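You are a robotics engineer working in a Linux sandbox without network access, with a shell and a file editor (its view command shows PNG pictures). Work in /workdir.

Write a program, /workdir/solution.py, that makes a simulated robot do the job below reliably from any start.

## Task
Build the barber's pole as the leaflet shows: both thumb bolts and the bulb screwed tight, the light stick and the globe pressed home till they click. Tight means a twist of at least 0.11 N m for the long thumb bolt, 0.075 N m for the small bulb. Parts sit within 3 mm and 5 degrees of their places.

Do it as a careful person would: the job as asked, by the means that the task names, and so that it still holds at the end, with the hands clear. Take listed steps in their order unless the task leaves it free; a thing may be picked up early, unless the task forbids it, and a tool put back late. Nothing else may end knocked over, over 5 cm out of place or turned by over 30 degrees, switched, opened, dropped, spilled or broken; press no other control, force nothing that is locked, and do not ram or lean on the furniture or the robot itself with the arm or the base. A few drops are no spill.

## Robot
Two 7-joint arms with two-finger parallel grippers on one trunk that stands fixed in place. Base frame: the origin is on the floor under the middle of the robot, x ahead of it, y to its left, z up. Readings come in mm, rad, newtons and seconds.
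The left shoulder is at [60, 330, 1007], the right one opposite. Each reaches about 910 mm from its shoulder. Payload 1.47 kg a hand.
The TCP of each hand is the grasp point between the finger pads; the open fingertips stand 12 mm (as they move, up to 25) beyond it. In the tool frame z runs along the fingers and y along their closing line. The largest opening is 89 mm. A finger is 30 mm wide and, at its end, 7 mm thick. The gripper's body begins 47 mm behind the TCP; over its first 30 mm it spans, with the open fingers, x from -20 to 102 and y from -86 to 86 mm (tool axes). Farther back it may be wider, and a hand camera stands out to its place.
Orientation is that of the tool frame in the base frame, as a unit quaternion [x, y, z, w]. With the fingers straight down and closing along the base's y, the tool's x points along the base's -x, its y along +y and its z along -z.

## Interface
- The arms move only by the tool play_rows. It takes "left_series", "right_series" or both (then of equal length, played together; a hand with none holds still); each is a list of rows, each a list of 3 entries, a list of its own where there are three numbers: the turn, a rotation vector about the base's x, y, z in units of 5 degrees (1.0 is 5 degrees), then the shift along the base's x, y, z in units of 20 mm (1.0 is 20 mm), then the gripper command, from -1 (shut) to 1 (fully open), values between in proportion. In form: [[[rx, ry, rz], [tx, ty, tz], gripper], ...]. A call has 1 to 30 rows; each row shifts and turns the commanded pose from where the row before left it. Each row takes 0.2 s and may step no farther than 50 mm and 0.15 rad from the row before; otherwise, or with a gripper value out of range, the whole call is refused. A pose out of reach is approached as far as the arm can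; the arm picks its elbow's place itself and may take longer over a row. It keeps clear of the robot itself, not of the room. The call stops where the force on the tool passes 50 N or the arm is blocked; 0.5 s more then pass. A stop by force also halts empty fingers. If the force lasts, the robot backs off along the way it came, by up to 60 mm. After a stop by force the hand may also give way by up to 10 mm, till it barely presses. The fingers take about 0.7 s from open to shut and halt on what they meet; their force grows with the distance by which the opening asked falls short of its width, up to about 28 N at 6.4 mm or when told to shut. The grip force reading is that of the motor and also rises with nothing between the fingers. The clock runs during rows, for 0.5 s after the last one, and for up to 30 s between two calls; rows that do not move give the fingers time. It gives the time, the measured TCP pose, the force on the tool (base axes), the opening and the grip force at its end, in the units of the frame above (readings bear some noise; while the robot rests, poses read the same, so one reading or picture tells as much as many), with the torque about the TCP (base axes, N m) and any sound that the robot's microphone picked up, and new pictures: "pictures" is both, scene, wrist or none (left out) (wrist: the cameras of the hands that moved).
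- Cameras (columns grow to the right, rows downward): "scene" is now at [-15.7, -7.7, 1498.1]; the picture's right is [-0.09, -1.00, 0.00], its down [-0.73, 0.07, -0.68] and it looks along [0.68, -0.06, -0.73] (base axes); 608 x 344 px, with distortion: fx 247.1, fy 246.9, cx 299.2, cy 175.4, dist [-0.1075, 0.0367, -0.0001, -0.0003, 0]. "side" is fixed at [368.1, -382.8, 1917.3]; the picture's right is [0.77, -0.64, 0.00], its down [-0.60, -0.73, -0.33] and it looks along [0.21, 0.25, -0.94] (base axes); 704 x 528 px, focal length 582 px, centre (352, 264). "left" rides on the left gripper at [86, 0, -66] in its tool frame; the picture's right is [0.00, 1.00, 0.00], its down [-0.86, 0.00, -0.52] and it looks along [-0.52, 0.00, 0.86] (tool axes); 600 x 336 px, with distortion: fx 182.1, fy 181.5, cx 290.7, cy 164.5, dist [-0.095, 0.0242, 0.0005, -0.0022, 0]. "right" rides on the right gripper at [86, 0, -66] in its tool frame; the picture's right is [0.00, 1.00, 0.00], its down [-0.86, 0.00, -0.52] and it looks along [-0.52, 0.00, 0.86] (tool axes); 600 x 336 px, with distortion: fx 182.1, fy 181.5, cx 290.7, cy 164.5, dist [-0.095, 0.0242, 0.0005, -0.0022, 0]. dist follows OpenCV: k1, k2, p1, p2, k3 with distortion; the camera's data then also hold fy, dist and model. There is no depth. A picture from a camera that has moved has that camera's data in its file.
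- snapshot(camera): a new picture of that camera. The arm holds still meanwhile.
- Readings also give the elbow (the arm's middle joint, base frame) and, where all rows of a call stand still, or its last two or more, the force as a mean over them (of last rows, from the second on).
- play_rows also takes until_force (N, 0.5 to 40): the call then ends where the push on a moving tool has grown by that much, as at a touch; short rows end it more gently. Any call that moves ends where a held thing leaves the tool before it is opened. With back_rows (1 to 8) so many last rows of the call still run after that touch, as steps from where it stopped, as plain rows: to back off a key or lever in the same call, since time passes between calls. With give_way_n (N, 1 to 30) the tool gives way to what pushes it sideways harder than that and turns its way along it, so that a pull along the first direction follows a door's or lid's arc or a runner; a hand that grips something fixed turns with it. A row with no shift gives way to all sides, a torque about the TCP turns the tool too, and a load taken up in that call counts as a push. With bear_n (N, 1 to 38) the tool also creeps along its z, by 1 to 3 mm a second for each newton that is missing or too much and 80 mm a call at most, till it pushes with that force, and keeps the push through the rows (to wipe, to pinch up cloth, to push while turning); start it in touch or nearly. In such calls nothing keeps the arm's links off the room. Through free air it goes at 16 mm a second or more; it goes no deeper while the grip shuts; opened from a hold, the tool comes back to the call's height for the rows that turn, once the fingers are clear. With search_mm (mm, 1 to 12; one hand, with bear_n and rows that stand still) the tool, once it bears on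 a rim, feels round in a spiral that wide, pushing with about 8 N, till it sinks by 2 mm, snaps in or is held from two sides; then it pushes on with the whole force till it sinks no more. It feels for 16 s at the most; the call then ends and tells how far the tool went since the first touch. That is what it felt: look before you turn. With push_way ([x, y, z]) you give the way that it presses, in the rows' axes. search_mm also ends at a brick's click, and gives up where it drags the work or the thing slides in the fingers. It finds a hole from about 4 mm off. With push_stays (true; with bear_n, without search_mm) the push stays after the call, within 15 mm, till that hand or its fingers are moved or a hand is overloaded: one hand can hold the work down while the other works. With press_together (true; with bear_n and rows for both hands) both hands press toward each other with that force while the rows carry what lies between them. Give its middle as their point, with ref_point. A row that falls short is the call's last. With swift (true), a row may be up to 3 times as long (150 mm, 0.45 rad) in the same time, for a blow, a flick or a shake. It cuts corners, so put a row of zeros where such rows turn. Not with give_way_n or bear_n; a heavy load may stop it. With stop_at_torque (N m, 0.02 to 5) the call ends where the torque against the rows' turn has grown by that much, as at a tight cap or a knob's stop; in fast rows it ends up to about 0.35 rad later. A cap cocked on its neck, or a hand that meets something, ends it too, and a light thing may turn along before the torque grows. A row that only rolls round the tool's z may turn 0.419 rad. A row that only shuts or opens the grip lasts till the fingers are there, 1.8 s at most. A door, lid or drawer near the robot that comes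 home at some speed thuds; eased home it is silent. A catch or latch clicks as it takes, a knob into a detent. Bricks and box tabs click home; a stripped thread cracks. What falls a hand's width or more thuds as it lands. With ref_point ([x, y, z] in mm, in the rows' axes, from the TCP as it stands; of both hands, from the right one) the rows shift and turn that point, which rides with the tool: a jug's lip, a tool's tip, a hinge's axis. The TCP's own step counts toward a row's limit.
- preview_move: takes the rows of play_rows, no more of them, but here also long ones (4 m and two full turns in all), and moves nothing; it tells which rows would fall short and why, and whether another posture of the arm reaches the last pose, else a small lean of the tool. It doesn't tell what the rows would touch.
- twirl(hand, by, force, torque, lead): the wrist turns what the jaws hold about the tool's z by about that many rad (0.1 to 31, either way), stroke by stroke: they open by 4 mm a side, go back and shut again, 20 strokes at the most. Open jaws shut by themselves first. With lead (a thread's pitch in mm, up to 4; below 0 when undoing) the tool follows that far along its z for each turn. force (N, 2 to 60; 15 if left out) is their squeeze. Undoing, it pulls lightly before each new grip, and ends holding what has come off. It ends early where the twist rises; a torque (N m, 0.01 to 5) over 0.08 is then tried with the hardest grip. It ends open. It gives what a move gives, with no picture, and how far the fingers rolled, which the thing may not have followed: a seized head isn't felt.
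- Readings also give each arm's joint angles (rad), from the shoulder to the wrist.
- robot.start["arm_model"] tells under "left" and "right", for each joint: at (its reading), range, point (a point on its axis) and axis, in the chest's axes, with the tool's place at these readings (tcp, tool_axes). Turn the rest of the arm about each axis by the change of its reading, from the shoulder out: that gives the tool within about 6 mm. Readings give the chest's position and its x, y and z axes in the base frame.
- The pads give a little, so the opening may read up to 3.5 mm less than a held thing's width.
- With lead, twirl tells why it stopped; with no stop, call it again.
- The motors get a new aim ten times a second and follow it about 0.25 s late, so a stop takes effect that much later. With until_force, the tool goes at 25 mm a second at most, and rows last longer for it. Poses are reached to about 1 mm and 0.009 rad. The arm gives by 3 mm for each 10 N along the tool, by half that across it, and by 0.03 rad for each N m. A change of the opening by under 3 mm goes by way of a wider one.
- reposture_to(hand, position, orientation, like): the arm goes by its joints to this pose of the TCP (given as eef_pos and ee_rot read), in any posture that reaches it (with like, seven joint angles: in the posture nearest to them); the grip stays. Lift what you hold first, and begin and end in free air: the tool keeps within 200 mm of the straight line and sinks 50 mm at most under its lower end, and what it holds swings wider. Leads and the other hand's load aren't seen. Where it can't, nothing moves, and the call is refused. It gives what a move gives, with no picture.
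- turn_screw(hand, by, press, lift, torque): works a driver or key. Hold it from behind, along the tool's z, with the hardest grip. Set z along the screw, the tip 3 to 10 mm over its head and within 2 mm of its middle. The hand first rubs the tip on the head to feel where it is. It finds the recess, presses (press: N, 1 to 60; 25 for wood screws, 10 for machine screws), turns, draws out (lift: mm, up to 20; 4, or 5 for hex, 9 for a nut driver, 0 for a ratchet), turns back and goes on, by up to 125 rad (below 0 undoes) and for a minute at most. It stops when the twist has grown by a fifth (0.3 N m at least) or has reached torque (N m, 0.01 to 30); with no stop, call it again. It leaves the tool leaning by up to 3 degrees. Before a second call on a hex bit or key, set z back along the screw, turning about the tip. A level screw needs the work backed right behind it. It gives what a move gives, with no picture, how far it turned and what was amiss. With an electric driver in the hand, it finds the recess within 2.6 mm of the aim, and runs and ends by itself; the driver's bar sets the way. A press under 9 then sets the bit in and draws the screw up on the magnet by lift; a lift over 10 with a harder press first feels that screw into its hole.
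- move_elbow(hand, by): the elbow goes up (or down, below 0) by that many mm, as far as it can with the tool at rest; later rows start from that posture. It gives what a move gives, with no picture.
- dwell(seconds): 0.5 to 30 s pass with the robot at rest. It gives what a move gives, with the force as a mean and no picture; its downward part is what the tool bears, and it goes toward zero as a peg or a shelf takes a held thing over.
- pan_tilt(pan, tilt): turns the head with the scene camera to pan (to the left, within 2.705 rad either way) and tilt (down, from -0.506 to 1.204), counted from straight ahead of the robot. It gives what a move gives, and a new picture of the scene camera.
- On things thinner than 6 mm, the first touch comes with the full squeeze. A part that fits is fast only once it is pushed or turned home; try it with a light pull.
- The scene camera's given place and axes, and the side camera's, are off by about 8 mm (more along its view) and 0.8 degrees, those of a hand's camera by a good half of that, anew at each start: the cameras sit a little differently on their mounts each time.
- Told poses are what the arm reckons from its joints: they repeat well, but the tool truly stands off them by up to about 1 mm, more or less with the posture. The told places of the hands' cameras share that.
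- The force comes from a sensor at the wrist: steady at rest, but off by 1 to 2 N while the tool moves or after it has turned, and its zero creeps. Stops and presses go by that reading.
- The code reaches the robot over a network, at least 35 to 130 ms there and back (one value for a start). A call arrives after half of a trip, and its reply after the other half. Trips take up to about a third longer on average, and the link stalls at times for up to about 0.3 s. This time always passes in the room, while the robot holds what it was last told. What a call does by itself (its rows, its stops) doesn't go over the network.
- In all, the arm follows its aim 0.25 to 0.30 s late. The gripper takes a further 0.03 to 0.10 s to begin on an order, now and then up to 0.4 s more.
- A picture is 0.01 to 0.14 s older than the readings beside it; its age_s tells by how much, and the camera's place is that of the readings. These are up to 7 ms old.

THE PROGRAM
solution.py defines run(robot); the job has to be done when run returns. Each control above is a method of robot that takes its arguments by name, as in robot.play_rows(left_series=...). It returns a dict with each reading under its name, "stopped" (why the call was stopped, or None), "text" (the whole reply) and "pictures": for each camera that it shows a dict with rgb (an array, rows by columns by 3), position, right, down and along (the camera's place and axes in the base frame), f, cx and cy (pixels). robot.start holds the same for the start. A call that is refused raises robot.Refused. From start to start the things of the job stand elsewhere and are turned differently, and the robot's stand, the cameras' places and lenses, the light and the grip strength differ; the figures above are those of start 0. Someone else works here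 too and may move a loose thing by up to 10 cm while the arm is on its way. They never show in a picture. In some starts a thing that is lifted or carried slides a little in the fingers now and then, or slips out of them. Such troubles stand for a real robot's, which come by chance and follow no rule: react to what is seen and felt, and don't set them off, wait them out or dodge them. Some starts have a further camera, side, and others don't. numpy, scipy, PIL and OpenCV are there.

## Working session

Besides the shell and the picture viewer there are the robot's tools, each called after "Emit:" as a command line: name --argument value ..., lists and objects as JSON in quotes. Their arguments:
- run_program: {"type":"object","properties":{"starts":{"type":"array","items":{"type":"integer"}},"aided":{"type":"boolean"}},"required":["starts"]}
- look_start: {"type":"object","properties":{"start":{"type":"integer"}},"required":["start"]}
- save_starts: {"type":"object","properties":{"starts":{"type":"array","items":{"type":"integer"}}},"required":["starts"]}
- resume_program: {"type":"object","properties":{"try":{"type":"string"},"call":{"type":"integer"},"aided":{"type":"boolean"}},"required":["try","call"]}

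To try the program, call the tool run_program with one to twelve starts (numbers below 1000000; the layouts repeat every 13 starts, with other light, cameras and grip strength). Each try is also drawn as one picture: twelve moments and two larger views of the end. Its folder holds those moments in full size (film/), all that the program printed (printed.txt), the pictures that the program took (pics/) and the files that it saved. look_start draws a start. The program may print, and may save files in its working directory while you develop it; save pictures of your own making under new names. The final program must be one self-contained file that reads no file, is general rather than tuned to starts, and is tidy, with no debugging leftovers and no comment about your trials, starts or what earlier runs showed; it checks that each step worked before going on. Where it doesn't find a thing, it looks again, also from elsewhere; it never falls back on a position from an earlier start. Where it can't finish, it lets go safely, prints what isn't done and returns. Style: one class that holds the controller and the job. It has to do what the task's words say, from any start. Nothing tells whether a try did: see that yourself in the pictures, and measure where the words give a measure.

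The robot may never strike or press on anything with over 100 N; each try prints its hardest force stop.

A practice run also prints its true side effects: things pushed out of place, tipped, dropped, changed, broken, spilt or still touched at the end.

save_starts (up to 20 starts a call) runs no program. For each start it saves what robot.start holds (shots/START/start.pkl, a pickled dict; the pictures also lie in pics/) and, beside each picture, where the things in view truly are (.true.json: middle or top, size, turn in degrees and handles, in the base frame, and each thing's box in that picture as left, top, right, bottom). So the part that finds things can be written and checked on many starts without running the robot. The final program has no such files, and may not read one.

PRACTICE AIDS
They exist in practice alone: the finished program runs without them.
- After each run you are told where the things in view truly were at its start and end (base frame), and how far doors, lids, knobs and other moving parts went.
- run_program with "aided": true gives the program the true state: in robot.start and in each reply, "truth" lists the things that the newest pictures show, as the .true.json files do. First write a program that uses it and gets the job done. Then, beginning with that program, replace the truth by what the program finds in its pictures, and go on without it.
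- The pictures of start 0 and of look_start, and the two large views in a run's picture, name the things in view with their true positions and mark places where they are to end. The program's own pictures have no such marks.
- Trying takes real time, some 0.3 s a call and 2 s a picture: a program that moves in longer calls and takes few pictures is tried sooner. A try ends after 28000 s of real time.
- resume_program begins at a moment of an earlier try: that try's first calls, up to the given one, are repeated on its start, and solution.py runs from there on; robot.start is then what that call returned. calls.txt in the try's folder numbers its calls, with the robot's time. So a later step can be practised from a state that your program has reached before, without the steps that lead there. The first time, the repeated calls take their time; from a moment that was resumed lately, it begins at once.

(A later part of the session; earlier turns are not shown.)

View /workdir/v/a.png

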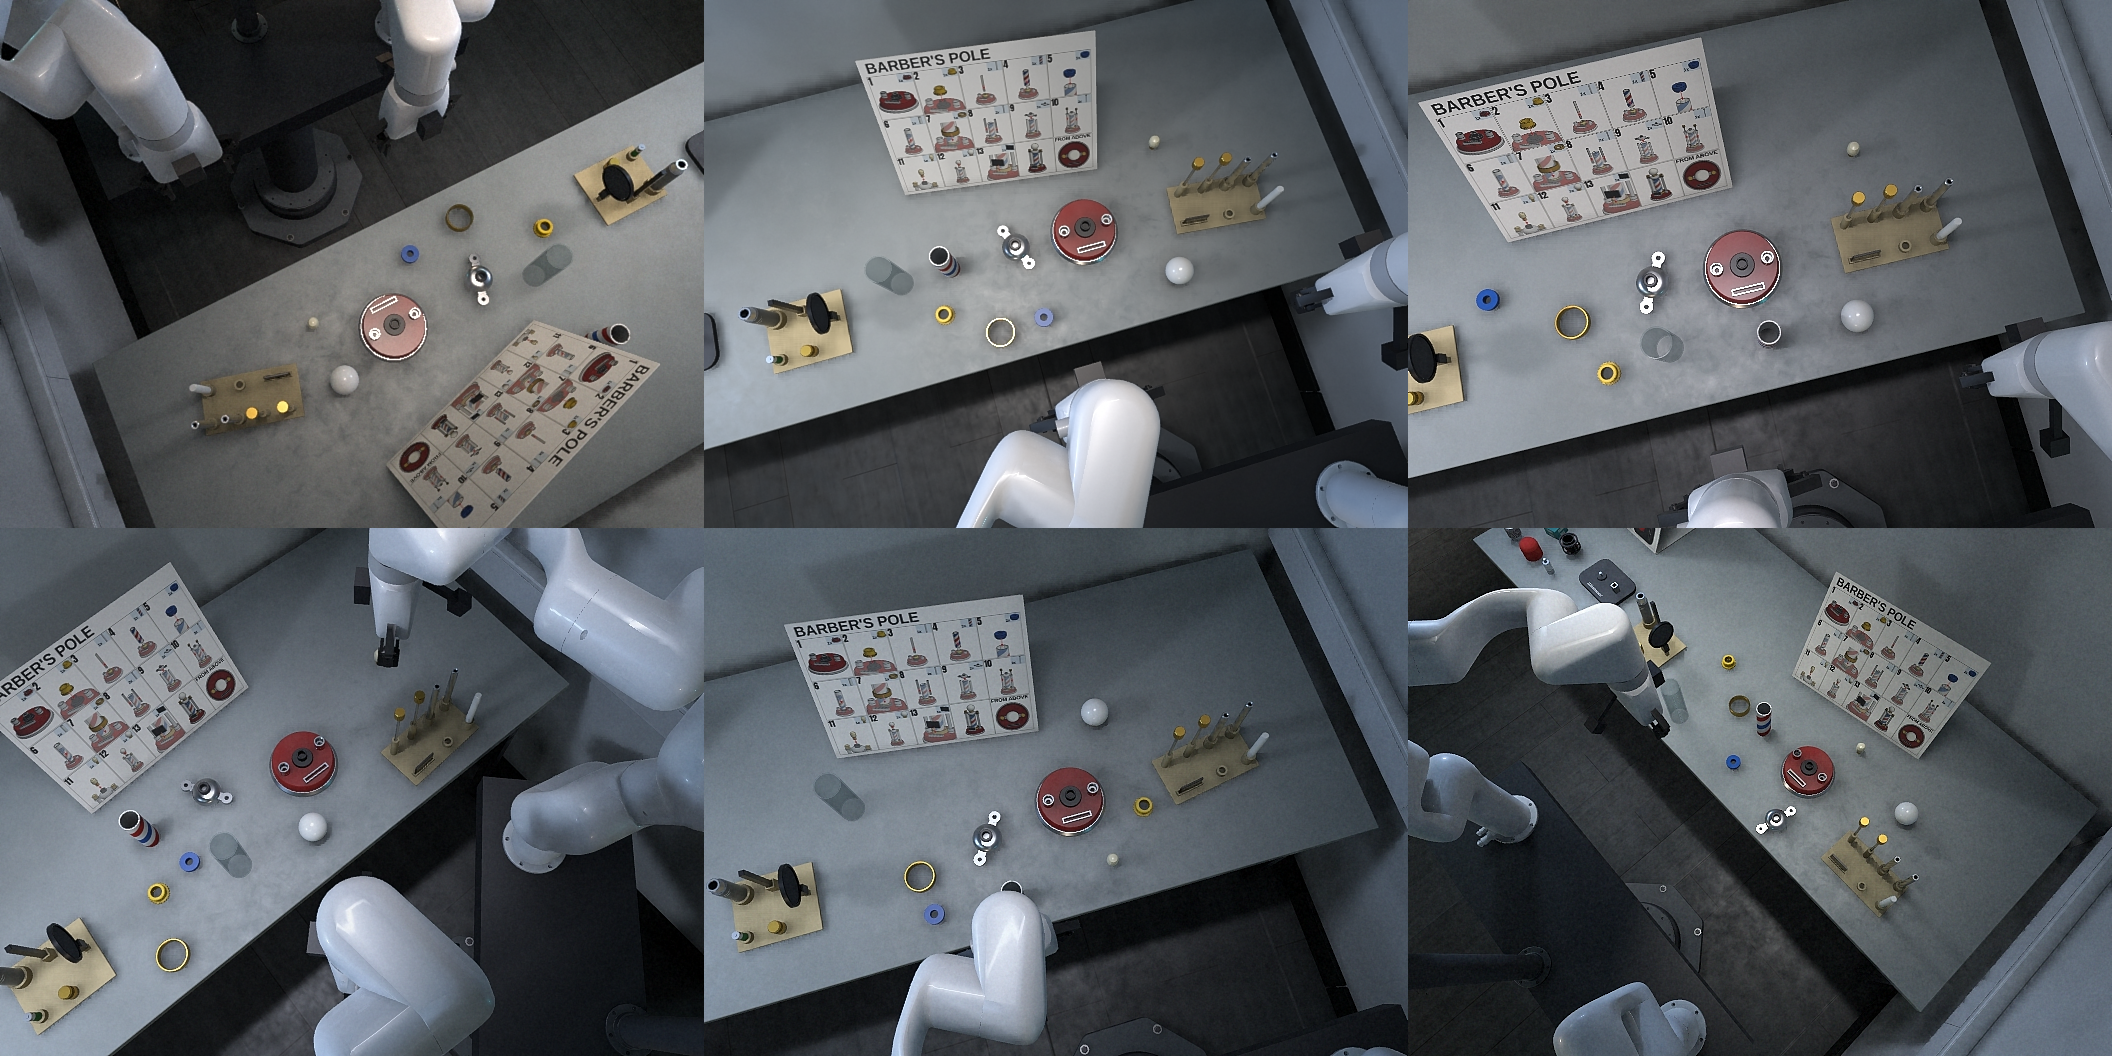

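View /workdir/v/b.png

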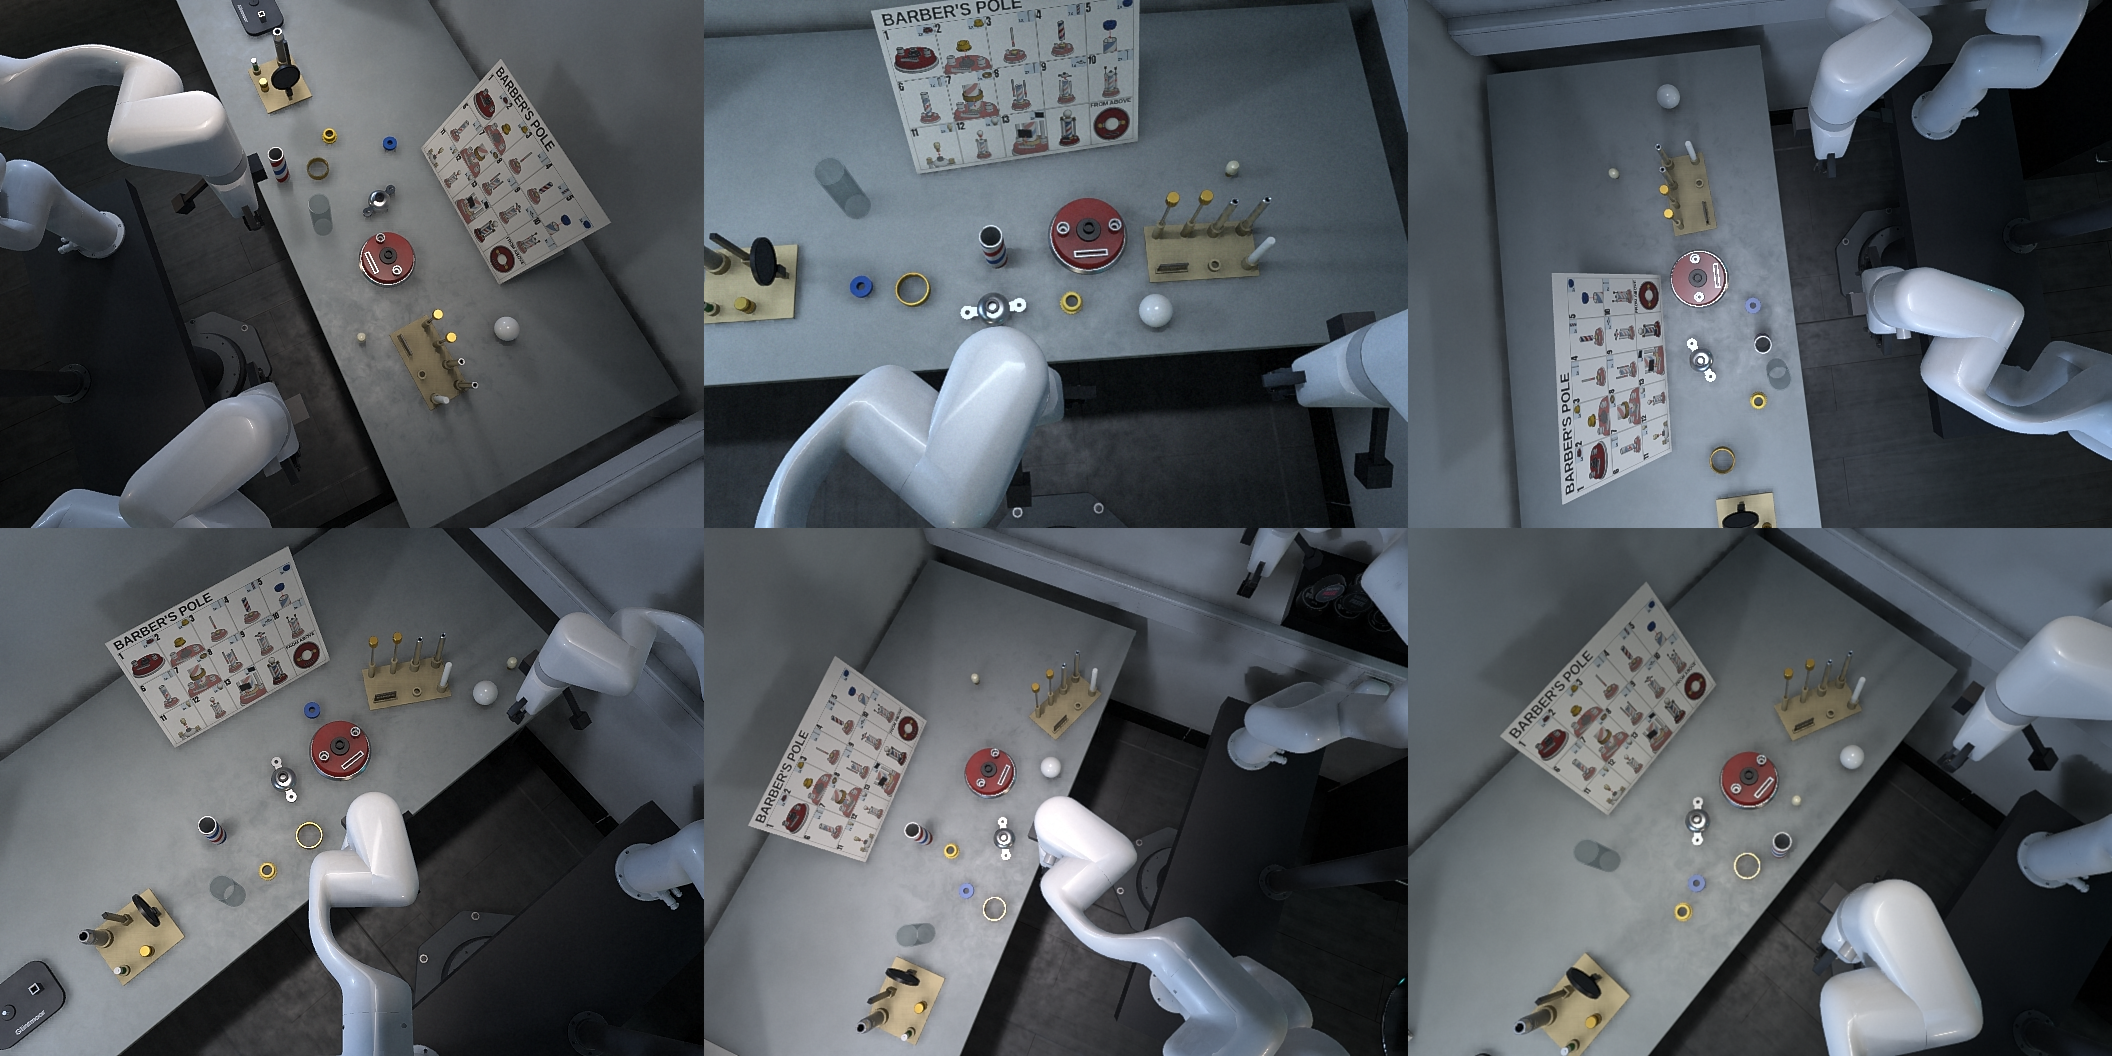

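```bash
cd /workdir; cat > lay.py <<'E'
import pickle, json, glob,sys
ab={'brass collar':'col','clear tube':'tube','drive ring':'ring','pole base':'base','pole crown':'crown','small bulb':'bulb','striped drum':'drum','top bush':'bush','white globe':'globe','name plate':'plate','light stick':'stick'}
for s in map(int,sys.argv[1:]):
    d=pickle.load(open(f'shots/{s}/start.pkl','rb'))
    T={}
    for f in glob.glob(f'shots/{s}/pics/*.true.json'):
        for t in json.load(open(f))['things']:
            T[t['name']]=t
    print(s,'side' in d['pictures'],[int(x) for x in d['left_eef_pos']],[int(x) for x in d['right_eef_pos']],d['head pan, tilt'],' '.join(f"{ab[k]}({T[k]['centre'][0]:.0f},{T[k]['centre'][1]:.0f}"+(f",{T[k]['yaw']:.0f})" if ab[k] in('base','plate','crown') else ')') for k in ab if k in T), T['light stick']['foot_top_z'])
E
python3 lay.py $(seq 0 12)
python3 -c "
import pickle, cv2, numpy as np
ims=[]
for s in range(1,13):
    d=pickle.load(open(f'shots/{s}/start.pkl','rb'))
    ims.append(d['pictures']['scene']['rgb'][:,:,::-1])
cv2.imwrite('v/a.png',np.vstack([np.hstack(ims[i:i+3]) for i in (0,3,6,9)]))
"
```

```text
0 True [383, 76, 1055] [287, -659, 1024] [-0.089, 0.826] col(579,309) tube(571,105) ring(808,62) crown(573,-36,-82) bulb(589,-164) drum(782,294) bush(585,224) globe(743,-527) plate(631,-278,-77) stick(664,-410) [749.0, 877.0]
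1 True [451, 102, 1025] [394, -242, 1098] [-0.033, 0.808] col(557,202) tube(740,280) ring(660,352) base(700,-40,-90) crown(693,168,161) bulb(620,-183) drum(915,311) bush(579,66) globe(750,-179) plate(681,-293,-106) stick(645,-424) [749.0, 877.0]
2 True [375, 111, 1072] [433, -248, 1096] [0.108, 0.826] col(542,233) tube(698,407) ring(608,335) crown(705,158,-157) bulb(847,-191) drum(700,301) bush(547,141) globe(561,-149) plate(657,-220,-95) stick(646,-356) [749.0, 877.0]
3 True [384, 76, 1097] [437, -299, 988] [0.024, 0.82] col(674,323) tube(591,168) ring(573,279) crown(712,172,-25) bulb(867,-238) drum(569,-5) bush(749,462) globe(567,-163) plate(668,-207,-90) stick(670,-343) [749.0, 877.0]
4 True [387, -57, 1097] [383, -533, 1097] [-0.565, 0.855] col(728,-48) tube(636,-227) ring(781,-158) base(537,-453,-135) crown(727,-370,-12) bulb(402,-719) drum(822,-266) bush(732,-223) globe(499,-309) plate(289,-469,-131) stick(202,-573) [749.0, 877.0]
5 True [431, 168, 1014] [253, -551, 1057] [0.049, 0.812] col(632,332) tube(807,436) ring(649,-129) base(700,10,-90) crown(670,188,147) bulb(559,-34) drum(538,166) bush(554,321) globe(862,-90) plate(660,-229,-80) stick(686,-363) [749.0, 877.0]
6 True [439, 143, 1060] [314, -639, 1072] [0.019, 0.738] col(700,178) tube(561,271) ring(774,307) crown(548,-129,169) bulb(843,-141) drum(701,81) bush(575,63) globe(791,-342) plate(582,-313,-90) stick(583,-449) [749.0, 877.0]
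7 True [450, 105, 1036] [372, -275, 1088] [0.009, 0.819] col(643,264) tube(590,110) ring(712,343) base(700,-40,-90) crown(750,111,21) bulb(556,-191) drum(550,287) bush(850,250) globe(873,-317) plate(643,-250,-87) stick(651,-386) [749.0, 877.0]
8 True [390, 33, 1050] [385, -307, 1086] [0.033, 0.812] col(621,223) tube(789,328) ring(579,-52) base(700,-90,-90) crown(576,84,-85) bulb(807,-365) drum(671,75) bush(632,313) globe(548,-191) plate(625,-232,-90) stick(626,-368) [749.0, 877.0]
9 True [377, 103, 1080] [421, -190, 1058] [0.115, 0.826] col(694,442) tube(540,248) ring(593,316) crown(717,204,-67) bulb(876,-269) drum(567,177) bush(578,90) globe(723,-442) plate(665,-147,-86) stick(677,-283) [749.0, 877.0]
10 True [437, 150, 1065] [473, -296, 990] [0.063, 0.63] col(588,189) tube(590,396) ring(586,307) base(700,10,-90) crown(726,153,164) bulb(607,-436) drum(719,345) bush(817,-1) globe(589,-332) plate(731,-152,-119) stick(667,-272) [749.0, 877.0]
11 True [430, 168, 1037] [265, -540, 1098] [0.073, 0.836] col(540,334) tube(678,455) ring(706,243) crown(591,162,119) bulb(853,-228) drum(786,238) bush(625,321) globe(549,-60) plate(575,-191,-111) stick(529,-319) [749.0, 877.0]
12 True [375, 111, 1067] [396, -238, 1083] [-0.016, 0.819] col(572,118) tube(821,310) ring(616,284) crown(727,113,131) bulb(580,-68) drum(539,42) bush(634,219) globe(545,-232) plate(685,-229,-115) stick(630,-353) [749.0, 877.0]
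```

View /workdir/v/a.png

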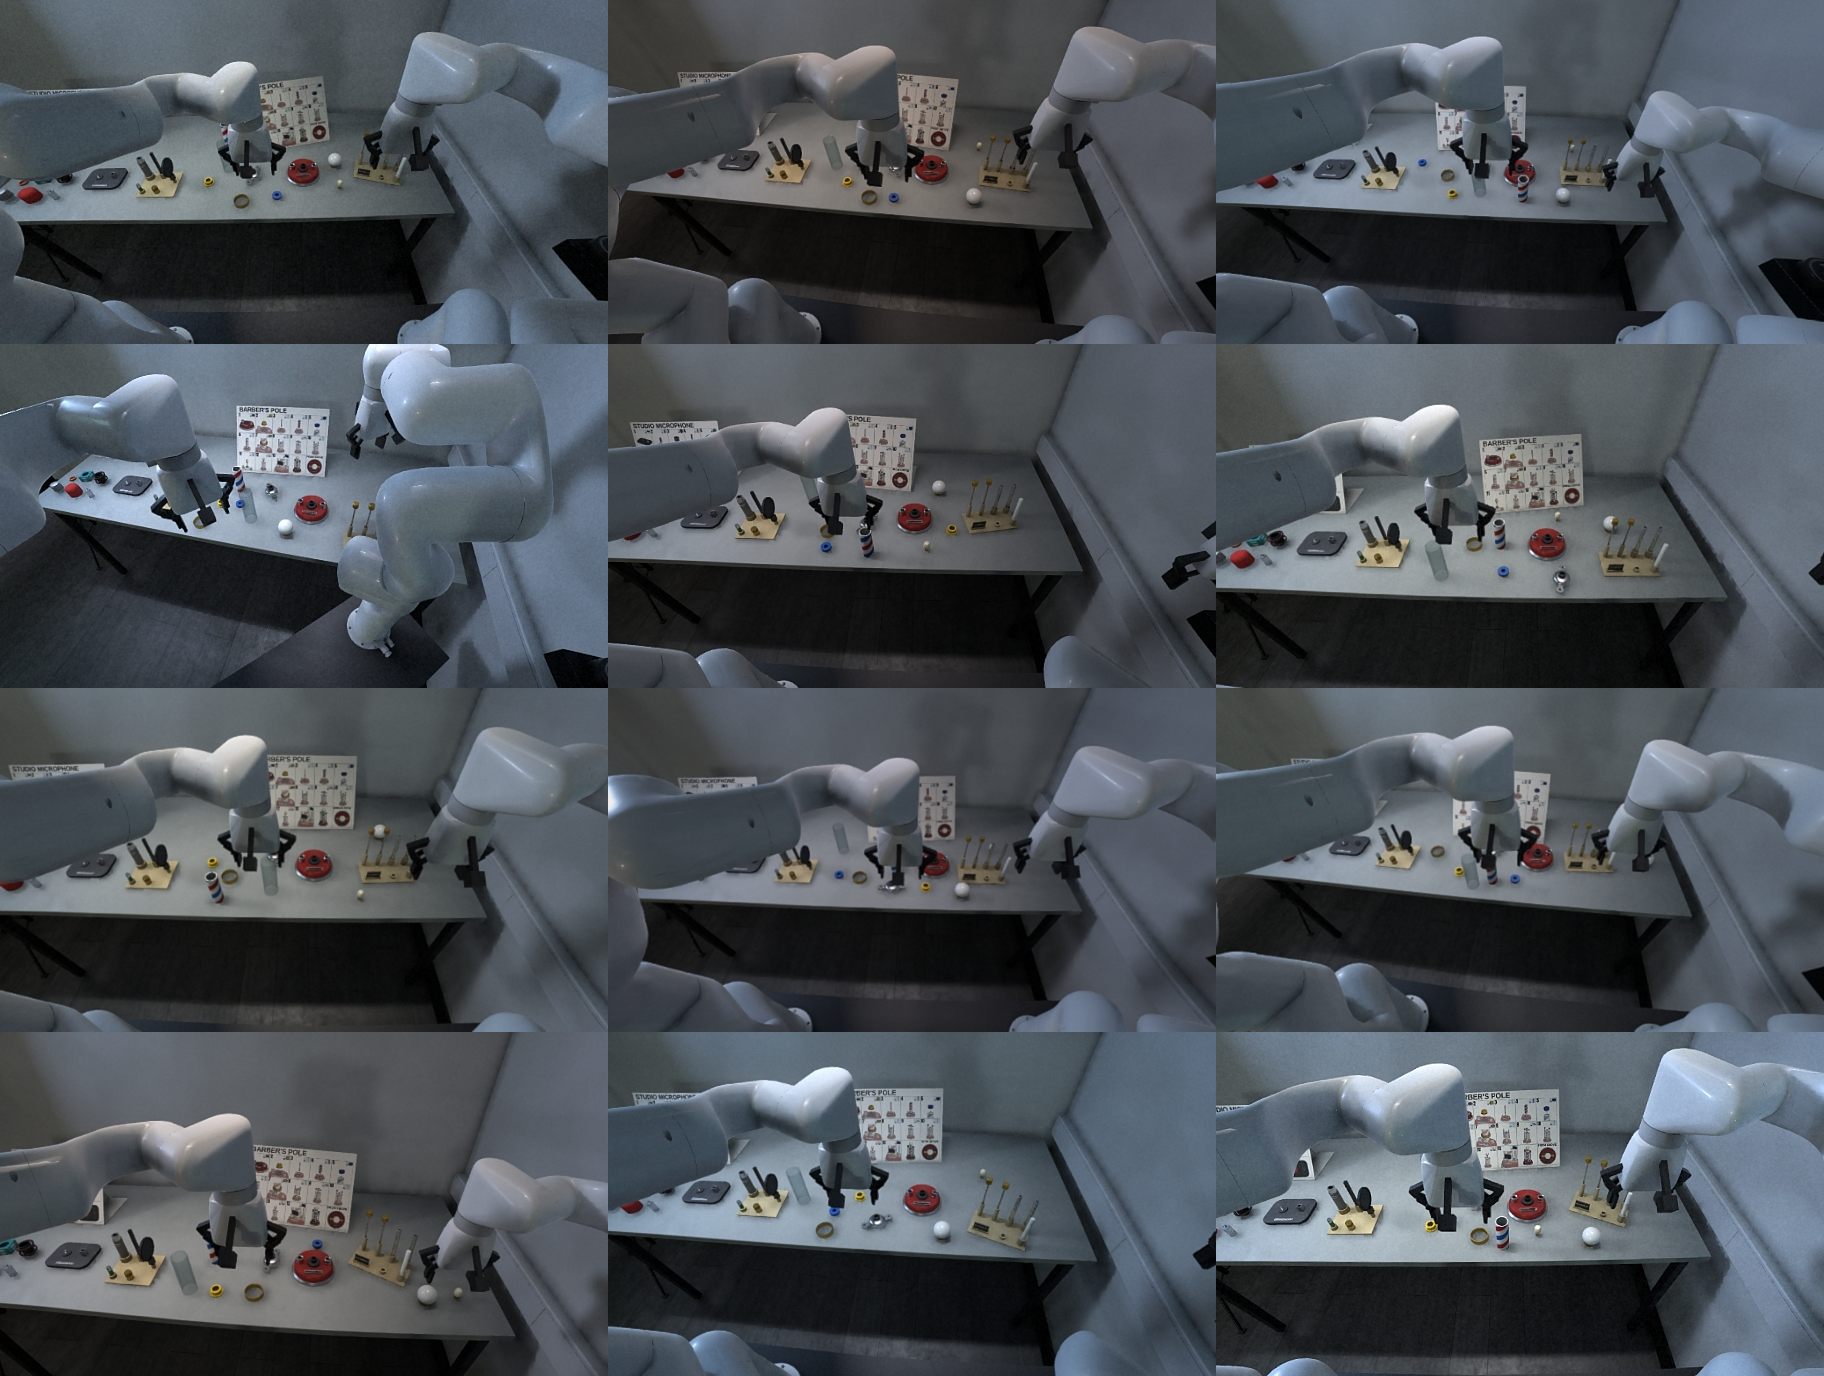

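Emit:
save_starts --starts '[13,14,15,16,17,18,19,20,21,22,23,24,25,26,27,28,29,30,31,32]'

```text
shots/13: start.pkl, pics/000_scene.true.json, pics/000_right.true.json, pics/000_left.true.json, pics/000_side.true.json
shots/14: start.pkl, pics/000_scene.true.json, pics/000_right.true.json, pics/000_left.true.json, pics/000_side.true.json
shots/15: start.pkl, pics/000_scene.true.json, pics/000_right.true.json, pics/000_left.true.json, pics/000_side.true.json
shots/16: start.pkl, pics/000_scene.true.json, pics/000_right.true.json, pics/000_left.true.json, pics/000_side.true.json
shots/17: start.pkl, pics/000_scene.true.json, pics/000_right.true.json, pics/000_left.true.json, pics/000_side.true.json
shots/18: start.pkl, pics/000_scene.true.json, pics/000_right.true.json, pics/000_left.true.json, pics/000_side.true.json
shots/19: start.pkl, pics/000_scene.true.json, pics/000_right.true.json, pics/000_left.true.json, pics/000_side.true.json
shots/20: start.pkl, pics/000_scene.true.json, pics/000_right.true.json, pics/000_left.true.json, pics/000_side.true.json
shots/21: start.pkl, pics/000_scene.true.json, pics/000_right.true.json, pics/000_left.true.json, pics/000_side.true.json
shots/22: start.pkl, pics/000_scene.true.json, pics/000_right.true.json, pics/000_left.true.json, pics/000_side.true.json
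shots/23: start.pkl, pics/000_scene.true.json, pics/000_right.true.json, pics/000_left.true.json, pics/000_side.true.json
shots/24: start.pkl, pics/000_scene.true.json, pics/000_right.true.json, pics/000_left.true.json, pics/000_side.true.json
shots/25: start.pkl, pics/000_scene.true.json, pics/000_right.true.json, pics/000_left.true.json, pics/000_side.true.json
shots/26: start.pkl, pics/000_scene.true.json, pics/000_right.true.json, pics/000_left.true.json, pics/000_side.true.json
shots/27: start.pkl, pics/000_scene.true.json, pics/000_right.true.json, pics/000_left.true.json, pics/000_side.true.json
shots/28: start.pkl, pics/000_scene.true.json, pics/000_right.true.json, pics/000_left.true.json, pics/000_side.true.json
shots/29: start.pkl, pics/000_scene.true.json, pics/000_right.true.json, pics/000_left.true.json, pics/000_side.true.json
shots/30: start.pkl, pics/000_scene.true.json, pics/000_right.true.json, pics/000_left.true.json, pics/000_side.true.json
shots/31: start.pkl, pics/000_scene.true.json, pics/000_right.true.json, pics/000_left.true.json, pics/000_side.true.json
shots/32: start.pkl, pics/000_scene.true.json, pics/000_right.true.json, pics/000_left.true.json, pics/000_side.true.json
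```

```bash
cd /workdir; python3 lay.py $(seq 13 32) | cut -c1-230; python3 -c "
import pickle
for s in range(0,33,3):
    d=pickle.load(open(f'shots/{s}/start.pkl','rb'))
    for c in ('scene','left','right'):
        p=d['pictures'][c]; print(s,c,p['f'],p.get('fy'),p['cx'],p['cy'],p.get('dist'),p['rgb'].shape,p['position'])
"
```

```text
13 True [381, 89, 1069] [435, -267, 989] [-0.175, 0.681] col(579,309) tube(571,105) ring(808,61) base(700,-90,-90) crown(573,-36,-82) bulb(588,-164) drum(782,293) bush(585,223) globe(743,-527) plate(631,-278,-77) stick(664,-410) [
14 True [446, 121, 1025] [251, -553, 1125] [-0.068, 0.81] col(557,202) tube(740,280) ring(660,352) crown(693,168,161) bulb(620,-183) drum(915,311) bush(579,66) globe(750,-179) plate(681,-293,-106) stick(645,-424) [749.0, 877.0]
15 True [434, 158, 1068] [600, -248, 995] [0.005, 0.815] col(542,233) tube(698,407) ring(608,335) base(700,10,-90) crown(706,158,-157) bulb(847,-191) drum(700,300) bush(547,141) globe(561,-149) plate(657,-220,-96) stick(646,-356) 
16 True [376, 109, 1083] [460, -300, 1046] [-0.009, 0.798] col(675,323) tube(592,167) ring(573,279) crown(712,172,-25) bulb(867,-238) drum(569,-5) bush(749,462) globe(567,-163) plate(668,-207,-90) stick(670,-343) [749.0, 877.0]
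17 True [390, -34, 1098] [321, -492, 1076] [-0.663, 0.834] col(728,-48) tube(636,-227) ring(781,-158) base(537,-453,-135) crown(727,-370,-12) bulb(402,-719) drum(822,-266) bush(732,-223) globe(499,-309) plate(289,-469,-131) stick(
18 True [377, 105, 1085] [253, -551, 1127] [0.019, 0.806] col(632,332) tube(807,436) ring(649,-129) crown(670,188,147) bulb(559,-34) drum(538,166) bush(554,321) globe(862,-90) plate(660,-229,-80) stick(686,-363) [749.0, 877.0]
19 True [491, 98, 1034] [501, -329, 1015] [-0.12, 0.824] col(700,178) tube(561,271) ring(774,307) base(700,-90,-90) crown(548,-129,169) bulb(843,-141) drum(701,81) bush(575,63) globe(791,-342) plate(582,-313,-90) stick(583,-449) [
20 True [388, 560, 1090] [245, -557, 1160] [-0.089, 0.724] col(643,264) tube(590,110) ring(712,343) crown(750,111,21) bulb(556,-191) drum(550,287) bush(850,250) globe(873,-317) plate(643,-250,-87) stick(651,-386) [749.0, 877.0]
21 True [450, 106, 1029] [531, -350, 1016] [0.04, 0.817] col(621,223) tube(789,328) ring(579,-52) base(700,-90,-90) crown(576,84,-85) bulb(807,-365) drum(671,75) bush(632,313) globe(548,-191) plate(625,-232,-90) stick(627,-368) [7
22 True [438, 147, 1003] [261, -543, 1099] [0.133, 0.824] col(694,442) tube(540,248) ring(593,316) base(700,10,-90) crown(717,204,-67) bulb(876,-269) drum(567,177) bush(578,90) globe(723,-442) plate(665,-147,-86) stick(677,-283) [
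23 True [488, 214, 1000] [409, -215, 1052] [0.042, 0.791] col(588,189) tube(590,396) ring(586,307) base(700,10,-90) crown(726,153,164) bulb(607,-436) drum(719,345) bush(817,-1) globe(589,-332) plate(731,-152,-119) stick(667,-272) 
24 True [370, 127, 1097] [424, -184, 1038] [0.11, 0.85] col(540,334) tube(678,455) ring(707,243) crown(591,161,119) bulb(853,-228) drum(786,238) bush(625,321) globe(549,-60) plate(575,-191,-111) stick(529,-319) [749.0, 877.0]
25 True [439, 145, 1031] [262, -543, 1068] [-0.003, 0.817] col(572,118) tube(821,309) ring(616,284) base(700,-40,-90) crown(727,112,131) bulb(580,-68) drum(539,42) bush(634,219) globe(545,-233) plate(685,-229,-115) stick(630,-354)
26 True [503, 94, 1005] [287, -659, 1054] [0.019, 0.836] col(579,309) tube(571,105) ring(808,61) base(700,-90,-90) crown(573,-36,-82) bulb(588,-164) drum(782,293) bush(585,223) globe(743,-527) plate(631,-278,-77) stick(664,-410) [
27 True [439, 146, 1059] [251, -552, 968] [0.003, 0.808] col(557,202) tube(740,280) ring(660,352) base(700,-40,-90) crown(693,168,161) bulb(620,-183) drum(915,311) bush(579,66) globe(750,-179) plate(681,-293,-106) stick(645,-424) 
28 True [436, 154, 1056] [267, -538, 1142] [-0.012, 0.815] col(542,233) tube(698,407) ring(608,335) crown(706,158,-157) bulb(847,-191) drum(700,300) bush(547,141) globe(561,-149) plate(657,-220,-96) stick(646,-356) [749.0, 877.0]
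29 True [382, 568, 1088] [419, -194, 1047] [0.052, 0.82] col(675,323) tube(592,167) ring(573,279) crown(712,172,-25) bulb(867,-238) drum(569,-5) bush(749,462) globe(567,-163) plate(668,-207,-90) stick(670,-343) [749.0, 877.0]
30 True [390, -37, 1084] [68, -729, 1036] [-0.555, 0.85] col(728,-48) tube(636,-227) ring(781,-158) crown(727,-370,-12) bulb(402,-719) drum(822,-266) bush(732,-223) globe(499,-309) plate(289,-469,-131) stick(202,-573) [749.0, 877.
31 True [439, 143, 1009] [253, -551, 1049] [-0.005, 0.81] col(632,332) tube(807,436) ring(649,-129) base(700,10,-90) crown(670,188,147) bulb(559,-34) drum(538,166) bush(554,321) globe(862,-90) plate(660,-229,-80) stick(686,-363) [
32 True [382, 84, 1095] [375, -270, 1066] [-0.051, 0.838] col(700,178) tube(561,272) ring(774,307) crown(548,-129,169) bulb(843,-140) drum(701,81) bush(575,63) globe(791,-341) plate(582,-313,-90) stick(584,-449) [749.0, 877.0]
0 scene 247.1 246.9 299.2 175.4 [-1.075e-01  3.670e-02 -1.000e-04 -3.000e-04  0.000e+00] (344, 608, 3) [ -15.7   -7.7 1498.1]
0 left 182.1 181.5 290.7 164.5 [-0.095   0.0242  0.0005 -0.0022  0.    ] (336, 600, 3) [ 297.5   76.3 1122.2]
0 right 182.1 181.5 290.7 164.5 [-0.095   0.0242  0.0005 -0.0022  0.    ] (336, 600, 3) [ 202.7 -659.2 1090.3]
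3 scene 236.7 236.5 299.2 175.4 [-1.075e-01  3.670e-02 -1.000e-04 -3.000e-04  0.000e+00] (344, 608, 3) [ -15.2    2.2 1498.6]
3 left 182.1 181.5 290.7 164.5 [-0.095   0.0242  0.0005 -0.0022  0.    ] (336, 600, 3) [ 297.9   75.9 1163.7]
3 right 182.1 181.5 290.7 164.5 [-0.095   0.0242  0.0005 -0.0022  0.    ] (336, 600, 3) [ 349.7 -298.9 1054.5]
6 scene 280.8 280.6 299.2 175.4 [-1.075e-01  3.670e-02 -1.000e-04 -3.000e-04  0.000e+00] (344, 608, 3) [ -10.9    1.8 1505.8]
6 left 182.1 181.5 290.7 164.5 [-0.095   0.0242  0.0005 -0.0022  0.    ] (336, 600, 3) [ 353.5  144.1 1126.6]
6 right 182.1 181.5 290.7 164.5 [-0.095   0.0242  0.0005 -0.0022  0.    ] (336, 600, 3) [ 229.2 -639.9 1138.9]
9 scene 244.9 244.7 299.2 175.4 [-1.075e-01  3.670e-02 -1.000e-04 -3.000e-04  0.000e+00] (344, 608, 3) [ -16.1   10.  1498. ]
9 left 182.1 181.5 290.7 164.5 [-0.095   0.0242  0.0005 -0.0022  0.    ] (336, 600, 3) [ 291.3  103.6 1146.3]
9 right 182.1 181.5 290.7 164.5 [-0.095   0.0242  0.0005 -0.0022  0.    ] (336, 600, 3) [ 333.7 -191.8 1124.8]
12 scene 294.2 294.0 299.2 175.4 [-1.075e-01  3.670e-02 -1.000e-04 -3.000e-04  0.000e+00] (344, 608, 3) [-1.5100e+01 -1.3000e+00  1.4987e+03]
12 left 182.1 181.5 290.7 164.5 [-0.095   0.0242  0.0005 -0.0022  0.    ] (336, 600, 3) [ 289.5  111.2 1133.6]
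12 right 182.1 181.5 290.7 164.5 [-0.095   0.0242  0.0005 -0.0022  0.    ] (336, 600, 3) [ 310.  -239.9 1148.6]
15 scene 250.2 250.0 299.2 175.4 [-1.075e-01  3.670e-02 -1.000e-04 -3.000e-04  0.000e+00] (344, 608, 3) [-1.490e+01  4.000e-01  1.499e+03]
15 left 182.1 181.5 290.7 164.5 [-0.095   0.0242  0.0005 -0.0022  0.    ] (336, 600, 3) [ 348.1  158.7 1134.7]
15 right 182.1 181.5 290.7 164.5 [-0.095   0.0242  0.0005 -0.0022  0.    ] (336, 600, 3) [ 513.  -249.5 1061.6]
18 scene 298.9 298.7 299.2 175.4 [-1.075e-01  3.670e-02 -1.000e-04 -3.000e-04  0.000e+00] (344, 608, 3) [ -14.4    1.8 1499.8]
18 left 182.1 181.5 290.7 164.5 [-0.095   0.0242  0.0005 -0.0022  0.    ] (336, 600, 3) [ 290.7  105.2 1152. ]
18 right 182.1 181.5 290.7 164.5 [-0.095   0.0242  0.0005 -0.0022  0.    ] (336, 600, 3) [ 165.9 -552.4 1193.6]
21 scene 236.0 235.8 299.2 175.4 [-1.075e-01  3.670e-02 -1.000e-04 -3.000e-04  0.000e+00] (344, 608, 3) [ -15.1    3.5 1498.9]
21 left 182.1 181.5 290.7 164.5 [-0.095   0.0242  0.0005 -0.0022  0.    ] (336, 600, 3) [ 364.1  106.  1096.4]
21 right 182.1 181.5 290.7 164.5 [-0.095   0.0242  0.0005 -0.0022  0.    ] (336, 600, 3) [ 446.6 -350.8 1082.6]
24 scene 240.9 240.7 299.2 175.4 [-1.075e-01  3.670e-02 -1.000e-04 -3.000e-04  0.000e+00] (344, 608, 3) [ -17.4    9.3 1496. ]
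24 left 182.1 181.5 290.7 164.5 [-0.095   0.0242  0.0005 -0.0022  0.    ] (336, 600, 3) [ 283.9  127.5 1163.4]
24 right 182.1 181.5 290.7 164.5 [-0.095   0.0242  0.0005 -0.0022  0.    ] (336, 600, 3) [ 338.8 -183.7 1104.3]
27 scene 305.3 305.1 299.2 175.4 [-1.075e-01  3.670e-02 -1.000e-04 -3.000e-04  0.000e+00] (344, 608, 3) [-1.4500e+01  3.0000e-01  1.4996e+03]
27 left 182.1 181.5 290.7 164.5 [-0.095   0.0242  0.0005 -0.0022  0.    ] (336, 600, 3) [ 352.2  146.6 1125.5]
27 right 182.1 181.5 290.7 164.5 [-0.095   0.0242  0.0005 -0.0022  0.    ] (336, 600, 3) [ 162.9 -552.7 1033.9]
30 scene 267.9 267.7 299.2 175.4 [-1.075e-01  3.670e-02 -1.000e-04 -3.000e-04  0.000e+00] (344, 608, 3) [ -29.7  -44.9 1496. ]
30 left 182.1 181.5 290.7 164.5 [-0.095   0.0242  0.0005 -0.0022  0.    ] (336, 600, 3) [ 303.7  -36.4 1151.1]
30 right 182.1 181.5 290.7 164.5 [-0.095   0.0242  0.0005 -0.0022  0.    ] (336, 600, 3) [ -16.1 -730.5 1102.7]
```

```bash
cd /workdir; cat > geo.py <<'E'
import numpy as np, cv2, pickle
def K(p): return np.array([[p['f'],0,p['cx']],[0,p.get('fy',p['f']),p['cy']],[0,0,1.]])
def D(p): return np.array(p.get('dist',np.zeros(5)),float)
def Rm(p): return np.array([p['right'],p['down'],p['along']],float)
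def ray(p,uv):
    n=cv2.undistortPointsIter(np.array(uv,float).reshape(-1,1,2),K(p),D(p),None,None,(3,50,1e-9)).reshape(-1,2)
    d=np.c_[n,np.ones(len(n))]@Rm(p)
    return d/np.linalg.norm(d,axis=1,keepdims=True)
def onz(p,uv,z):
    d=ray(p,uv); o=np.array(p['position'],float)
    return o+d*((z-o[2])/d[:,2:3])
def proj(p,X):
    c=(np.array(X,float).reshape(-1,3)-np.array(p['position']))@Rm(p).T
    return cv2.projectPoints(c,np.zeros(3),np.zeros(3),K(p),D(p))[0].reshape(-1,2)
def tri(obs):
    A=np.zeros((3,3));b=np.zeros(3)
    for p,uv in obs:
        d=ray(p,uv)[0];M=np.eye(3)-np.outer(d,d);A+=M;b+=M@np.array(p['position'])
    return np.linalg.solve(A,b)
def start(s): return pickle.load(open(f'/workdir/shots/{s}/start.pkl','rb'))
E
python3 -c "
from geo import *
P=start(6)['pictures']
print(onz(P['side'],[[1793-1408,679-528],[1919-1408,757-528]],742))
print(tri([(P['side'],[1836-1408,572-528]),(P['scene'],[1480-1216,439-344])]))
print(tri([(P['side'],[1990-1408,663-528]),(P['scene'],[1582-1216,434-344])]))
print('table',onz(P['side'],[[1949-1408,1009-528],[2098-1408,815-528]],740))
"
```

```text
[[ 876.48209108  138.47211655  742.        ]
 [ 954.23941734 -265.88561982  742.        ]]
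[1032.41037465  169.19750676  995.92992516]
[1096.26338074 -249.3476353   994.47688125]
table [[ 532.94640124 -715.16340382  740.        ]
 [1168.00188606 -685.61436642  740.        ]]
```

```bash
cd /workdir; python3 -c "
from geo import *
P=start(9)['pictures']
print(onz(P['side'],[[1671-1408,451],[1661-1408,275]],742),onz(P['side'],[[1563-1408,504],[1552-1408,273]],997))
P=start(4)['pictures']
print(onz(P['side'],[[92,812-528],[248,693-528]],742),onz(P['side'],[[171,563-528]],997))
"
cat > kin.py <<'E'
import numpy as np
from scipy.spatial.transform import Rotation as Rot
def rot(axis,a):
    x,y,z=axis; c,s=np.cos(a),np.sin(a); C=1-c
    return np.array([[c+x*x*C,x*y*C-z*s,x*z*C+y*s],[y*x*C+z*s,c+y*y*C,y*z*C-x*s],[z*x*C-y*s,z*y*C+x*s,c+z*z*C]])
class Arm:
    def __init__(s,m,chest):
        s.at=np.array(m['at']);s.rng=np.array(m['range']);s.P=np.array(m['point'])+chest
        s.A=np.array(m['axis']);s.A/=np.linalg.norm(s.A,axis=1,keepdims=True)
        s.tcp=np.array(m['tcp'])+chest;s.R0=Rot.from_matrix(np.array(m['tool_axes']).T).as_matrix()
    def fk(s,q):
        R=np.eye(3);t=np.zeros(3);P=[];A=[]
        for i in range(7):
            P.append(R@s.P[i]+t);A.append(R@s.A[i])
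            r=rot(s.A[i],q[i]-s.at[i]); t=t+R@(s.P[i]-r@s.P[i]); R=R@r
        return R@s.tcp+t,R@s.R0,np.array(P),np.array(A)
    def ik(s,p,R,q,n=100):
        q=np.array(q,float)
        for _ in range(n):
            t,Rc,P,A=s.fk(q)
            e=np.r_[(p-t)/300,Rot.from_matrix(R@Rc.T).as_rotvec()]
            if np.linalg.norm(e)<1e-4: return q,True
            J=np.vstack([np.cross(A,t-P).T/300,A.T])
            d=J.T@np.linalg.solve(J@J.T+1e-3*np.eye(6),e)
            q=np.clip(q+d*min(1,0.3/np.abs(d).max()),s.rng[:,0]+.03,s.rng[:,1]-.03)
        return q,False
def tool(yaw,tilt,flip=False):
    R=rot([0,0,1],np.radians(yaw))@rot([0,1,0],-np.radians(tilt))@np.diag([-1.,1,-1])
    return R@np.diag([-1.,-1,1]) if flip else R
E
python3 -c "
from geo import *; from kin import *
np.set_printoptions(precision=2,suppress=True)
for s in range(0,33):
    d=start(s); print(s,np.array(d['left_joint angles']),np.array(d['right_joint angles']))
d=start(9)
for h in ('left','right'):
  a=Arm(d['arm_model'][h],np.array(d['chest position']))
  print(a.fk(np.zeros(7)))
"
```

```text
[[830.61294132 412.22270608 742.        ]
 [808.6524587  -11.01808834 742.        ]] [[982.1051589  409.39164251 997.        ]
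 [964.21105644 -19.42484213 997.        ]]
[[ 955.45366919 -312.44594569  742.        ]
 [ 683.87383929 -617.63617683  742.        ]] [[ 802.76077303 -732.42162421  997.        ]]
0 [ 0.69 -0.23 -0.03  2.03 -0.01  1.34 -2.47] [-1.78 -0.36  0.7   2.14  0.24  1.29  1.97]
1 [ 0.48 -0.09  0.04  1.97  0.    1.26 -2.62] [ 1.03 -0.55 -0.56  2.08 -0.28  1.54 -2.6 ]
2 [ 1.06 -0.35 -0.37  2.06 -0.13  1.41 -2.42] [ 1.13 -0.46 -0.7   1.99 -0.29  1.51 -2.65]
3 [ 0.74 -0.22 -0.07  1.9  -0.02  1.46 -2.46] [ 1.11 -0.54 -0.88  2.28 -0.43  1.25 -2.69]
4 [ 0.77  0.11  0.11  1.54 -0.01  1.5  -2.26] [-1.03 -0.35  0.38  1.99  0.13  1.48  2.46]
5 [ 0.69 -0.25 -0.25  2.16 -0.07  1.23 -2.68] [-0.71 -0.64 -0.11  2.34 -0.06  1.44  2.36]
6 [ 0.77 -0.2  -0.28  1.98 -0.06  1.36 -2.64] [-0.15 -0.34 -0.61  2.01 -0.19  1.42  2.44]
7 [ 0.48 -0.1   0.04  1.95  0.    1.29 -2.62] [ 0.94 -0.66 -0.52  2.18 -0.31  1.55 -2.62]
8 [ 0.57 -0.12  0.15  1.94  0.02  1.33 -2.43] [ 1.02 -0.7  -0.64  2.15 -0.4   1.58 -2.64]
9 [ 0.74 -0.3  -0.11  2.02 -0.03  1.42 -2.49] [ 1.43 -0.52 -0.83  2.08 -0.38  1.44 -2.42]
10 [ 1.48 -0.35 -0.87  1.97 -0.27  1.41 -2.46] [ 1.33 -0.48 -1.08  2.16 -0.45  1.25 -2.69]
11 [ 0.69 -0.26 -0.25  2.1  -0.07  1.29 -2.67] [-0.74 -0.62 -0.04  2.21 -0.02  1.54  2.37]
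12 [ 0.94 -0.34 -0.28  2.08 -0.09  1.39 -2.45] [ 0.96 -0.53 -0.52  2.12 -0.25  1.49 -2.62]
13 [ 0.87 -0.27 -0.19  2.02 -0.05  1.39 -2.45] [ 1.34 -0.62 -0.97  2.27 -0.52  1.3  -2.52]
14 [ 0.71 -0.14 -0.21  2.02 -0.03  1.25 -2.62] [-0.68 -0.6  -0.12  2.12 -0.07  1.62  2.36]
15 [ 0.7  -0.24 -0.24  1.99 -0.06  1.38 -2.67] [-0.61  0.36  0.9   1.65 -0.29  1.28 -2.79]
16 [ 1.06 -0.34 -0.37  2.02 -0.12  1.44 -2.42] [ 1.13 -0.45 -0.87  2.07 -0.34  1.38 -2.76]
17 [ 0.74  0.05  0.1   1.6  -0.01  1.49 -2.3 ] [-0.96 -0.61  0.28  2.25  0.16  1.49  2.4 ]
18 [ 0.76 -0.3  -0.12  2.01 -0.04  1.44 -2.49] [-0.67 -0.6  -0.12  2.11 -0.07  1.62  2.37]
19 [ 0.34  0.04  0.15  1.8  -0.01  1.3  -2.64] [ 1.33 -0.37 -1.17  2.02 -0.35  1.29 -2.85]
20 [-0.85 -0.27  0.2   1.96  0.05  1.45  2.48] [ 0.1  -0.1  -0.88  1.55  3.06 -1.66 -0.78]
21 [ 0.48 -0.1   0.04  1.97  0.    1.27 -2.62] [-1.69 -0.41  1.44  1.9   0.43  1.33  2.77]
22 [ 0.69 -0.19 -0.23  2.13 -0.05  1.2  -2.65] [-0.81 -0.61  0.    2.21  0.    1.55  2.33]
23 [ 1.78 -0.55 -1.27  2.03 -0.54  1.33 -2.45] [ 1.1  -0.49 -0.62  2.16 -0.28  1.4  -2.56]
24 [ 1.06 -0.39 -0.38  2.02 -0.14  1.49 -2.42] [ 1.42 -0.49 -0.85  2.12 -0.37  1.37 -2.43]
25 [ 0.7  -0.2  -0.23  2.06 -0.04  1.27 -2.65] [-0.75 -0.63 -0.04  2.31 -0.02  1.46  2.36]
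26 [ 0.09  0.09  0.41  1.83 -0.04  1.23 -2.63] [-0.91 -0.27 -0.04  2.07 -0.01  1.34  2.19]
27 [ 0.7  -0.21 -0.23  1.99 -0.05  1.35 -2.65] [-1.05 -0.63  0.16  2.59  0.1   1.18  2.19]
28 [ 0.7  -0.22 -0.24  2.01 -0.05  1.35 -2.66] [-0.74 -0.58 -0.03  2.06 -0.02  1.66  2.37]
29 [-0.83 -0.27  0.16  1.97  0.04  1.44  2.46] [ 1.05 -0.4  -0.58  2.13 -0.22  1.35 -2.58]
30 [ 0.74  0.05  0.1   1.64 -0.01  1.45 -2.3 ] [-1.57 -0.27  0.02  2.12  0.01  1.29  1.58]
31 [ 1.56 -0.35 -0.98  2.1  -0.3   1.25 -2.44] [-0.81 -0.64 -0.04  2.37 -0.02  1.42  2.31]
32 [ 0.74 -0.24 -0.07  1.93 -0.02  1.46 -2.47] [ 0.92 -0.65 -0.52  2.24 -0.31  1.49 -2.63]
(array([ -40.89,  330.11, 1889.41]), array([[-1., -0.,  0.],
       [ 0., -1., -0.],
       [ 0., -0.,  1.]]), array([[  59.9 ,  330.1 , 1007.1 ],
       [  59.9 ,  330.1 , 1007.1 ],
       [  59.95,  330.15, 1300.13],
       [ 112.44,  330.15, 1300.12],
       [  35.01,  330.12, 1642.62],
       [  35.01,  330.12, 1642.62],
       [ -40.95,  330.11, 1739.61]]), array([[ 0.,  0., -1.],
       [ 0.,  1.,  0.],
       [-0., -0., -1.],
       [ 0.,  1., -0.],
       [-0., -0., -1.],
       [ 0.,  1., -0.],
       [-0.,  0., -1.]]))
(array([ -41.22, -329.96, 1889.33]), array([[-1.,  0., -0.],
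       [-0., -1., -0.],
       [-0., -0.,  1.]]), array([[  59.9 , -329.9 , 1007.1 ],
       [  59.9 , -329.9 , 1007.1 ],
       [  59.89, -329.94, 1300.15],
       [ 112.37, -329.93, 1300.11],
       [  34.84, -329.91, 1642.54],
       [  34.84, -329.91, 1642.54],
       [ -41.23, -329.92, 1739.53]]), array([[ 0.,  0.,  1.],
       [-0.,  1.,  0.],
       [-0.,  0.,  1.],
       [-0.,  1., -0.],
       [-0., -0.,  1.],
       [-0.,  1.,  0.],
       [-0., -0.,  1.]]))
```

```bash
cd /workdir; cat > ex_base.py <<'E'
import pickle, time
class Ex:
    def __init__(s,robot):
        s.r=robot; s.o=robot.start; s.g={'left':1.0,'right':1.0}; s.log=[]
        for h in s.g:
            if s.o[h+'_finger_force']>3: s.g[h]=-1.0
            else: s.g[h]=min(1,s.o[h+'_finger_gap']/44.5-1)
    def pose(s,h): return np.array(s.o[h+'_eef_pos']),Rot.from_quat(s.o[h+'_ee_rot']).as_matrix()
    def show(s,h,tag=''):
        o=s.o
        print(tag,'t',o['t'],o[h+'_eef_pos'],'F',o[h+'_force'],'T',o[h+'_torque'],'gap',o[h+'_finger_gap'],o[h+'_finger_force'],'q',o[h+'_joint angles'],o['stopped'],o.get('sound'))
    def go(s,h,p,R=None,g=None,step=30,hold=0,**kw):
        p0,R0=s.pose(h)
        if R is None: R=R0
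        if g is not None: s.g[h]=g
        d=np.array(p,float)-p0; w=Rot.from_matrix(R@R0.T).as_rotvec()
        n=int(max(1,np.ceil(np.linalg.norm(d)/step),np.ceil(np.linalg.norm(w)/0.12)))
        rows=[[list(np.degrees(w)/5/n),list(d/20/n),s.g[h]]]*n+[[[0,0,0],[0,0,0],s.g[h]]]*hold
        while rows:
            s.o=s.r.play_rows(**{h+'_series':rows[:30]},**kw); rows=rows[30:]
            if s.o['stopped']: break
        s.show(h,f'go {np.round(p,1)}')
        return s.o
    def snap(s,c):
        o=s.r.snapshot(camera=c); return o['pictures'][c]
E
cat > ex1.py <<'E'
def run(robot):
    e=Ex(robot)
    print([k for k in dir(robot) if not k.startswith('_')])
    BL=np.array([830,412,742.]);BR=np.array([809,-11,742.]);TL=np.array([982,409,997.])
    n=np.cross(TL-BL,BR-BL);n/=np.linalg.norm(n)
    if n[0]>0:n=-n
    R=tool(-3,29)
    e.go('left',[600,300,1100],R)
    print(e.o['text'])
    e.go('left',[800,300,1050],R)
    for v in (0.75,0.45,0.17):
        for u in (0.2,0.5,0.8):
            c=BL+u*(BR-BL)+v*(TL-BL)+145*n
            e.go('left',c-R@np.array([86,0,-66]),R)
            e.snap('left')
    print(robot.snapshot(camera='left')['text'])
    print(robot.preview_move(left_series=[[[0,0,0],[20,0,0],1]])['text'])
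    e.go('left',[750,100,1000],R)
E
cat kin.py ex_base.py ex1.py > solution.py
```

```text
(no output)
```

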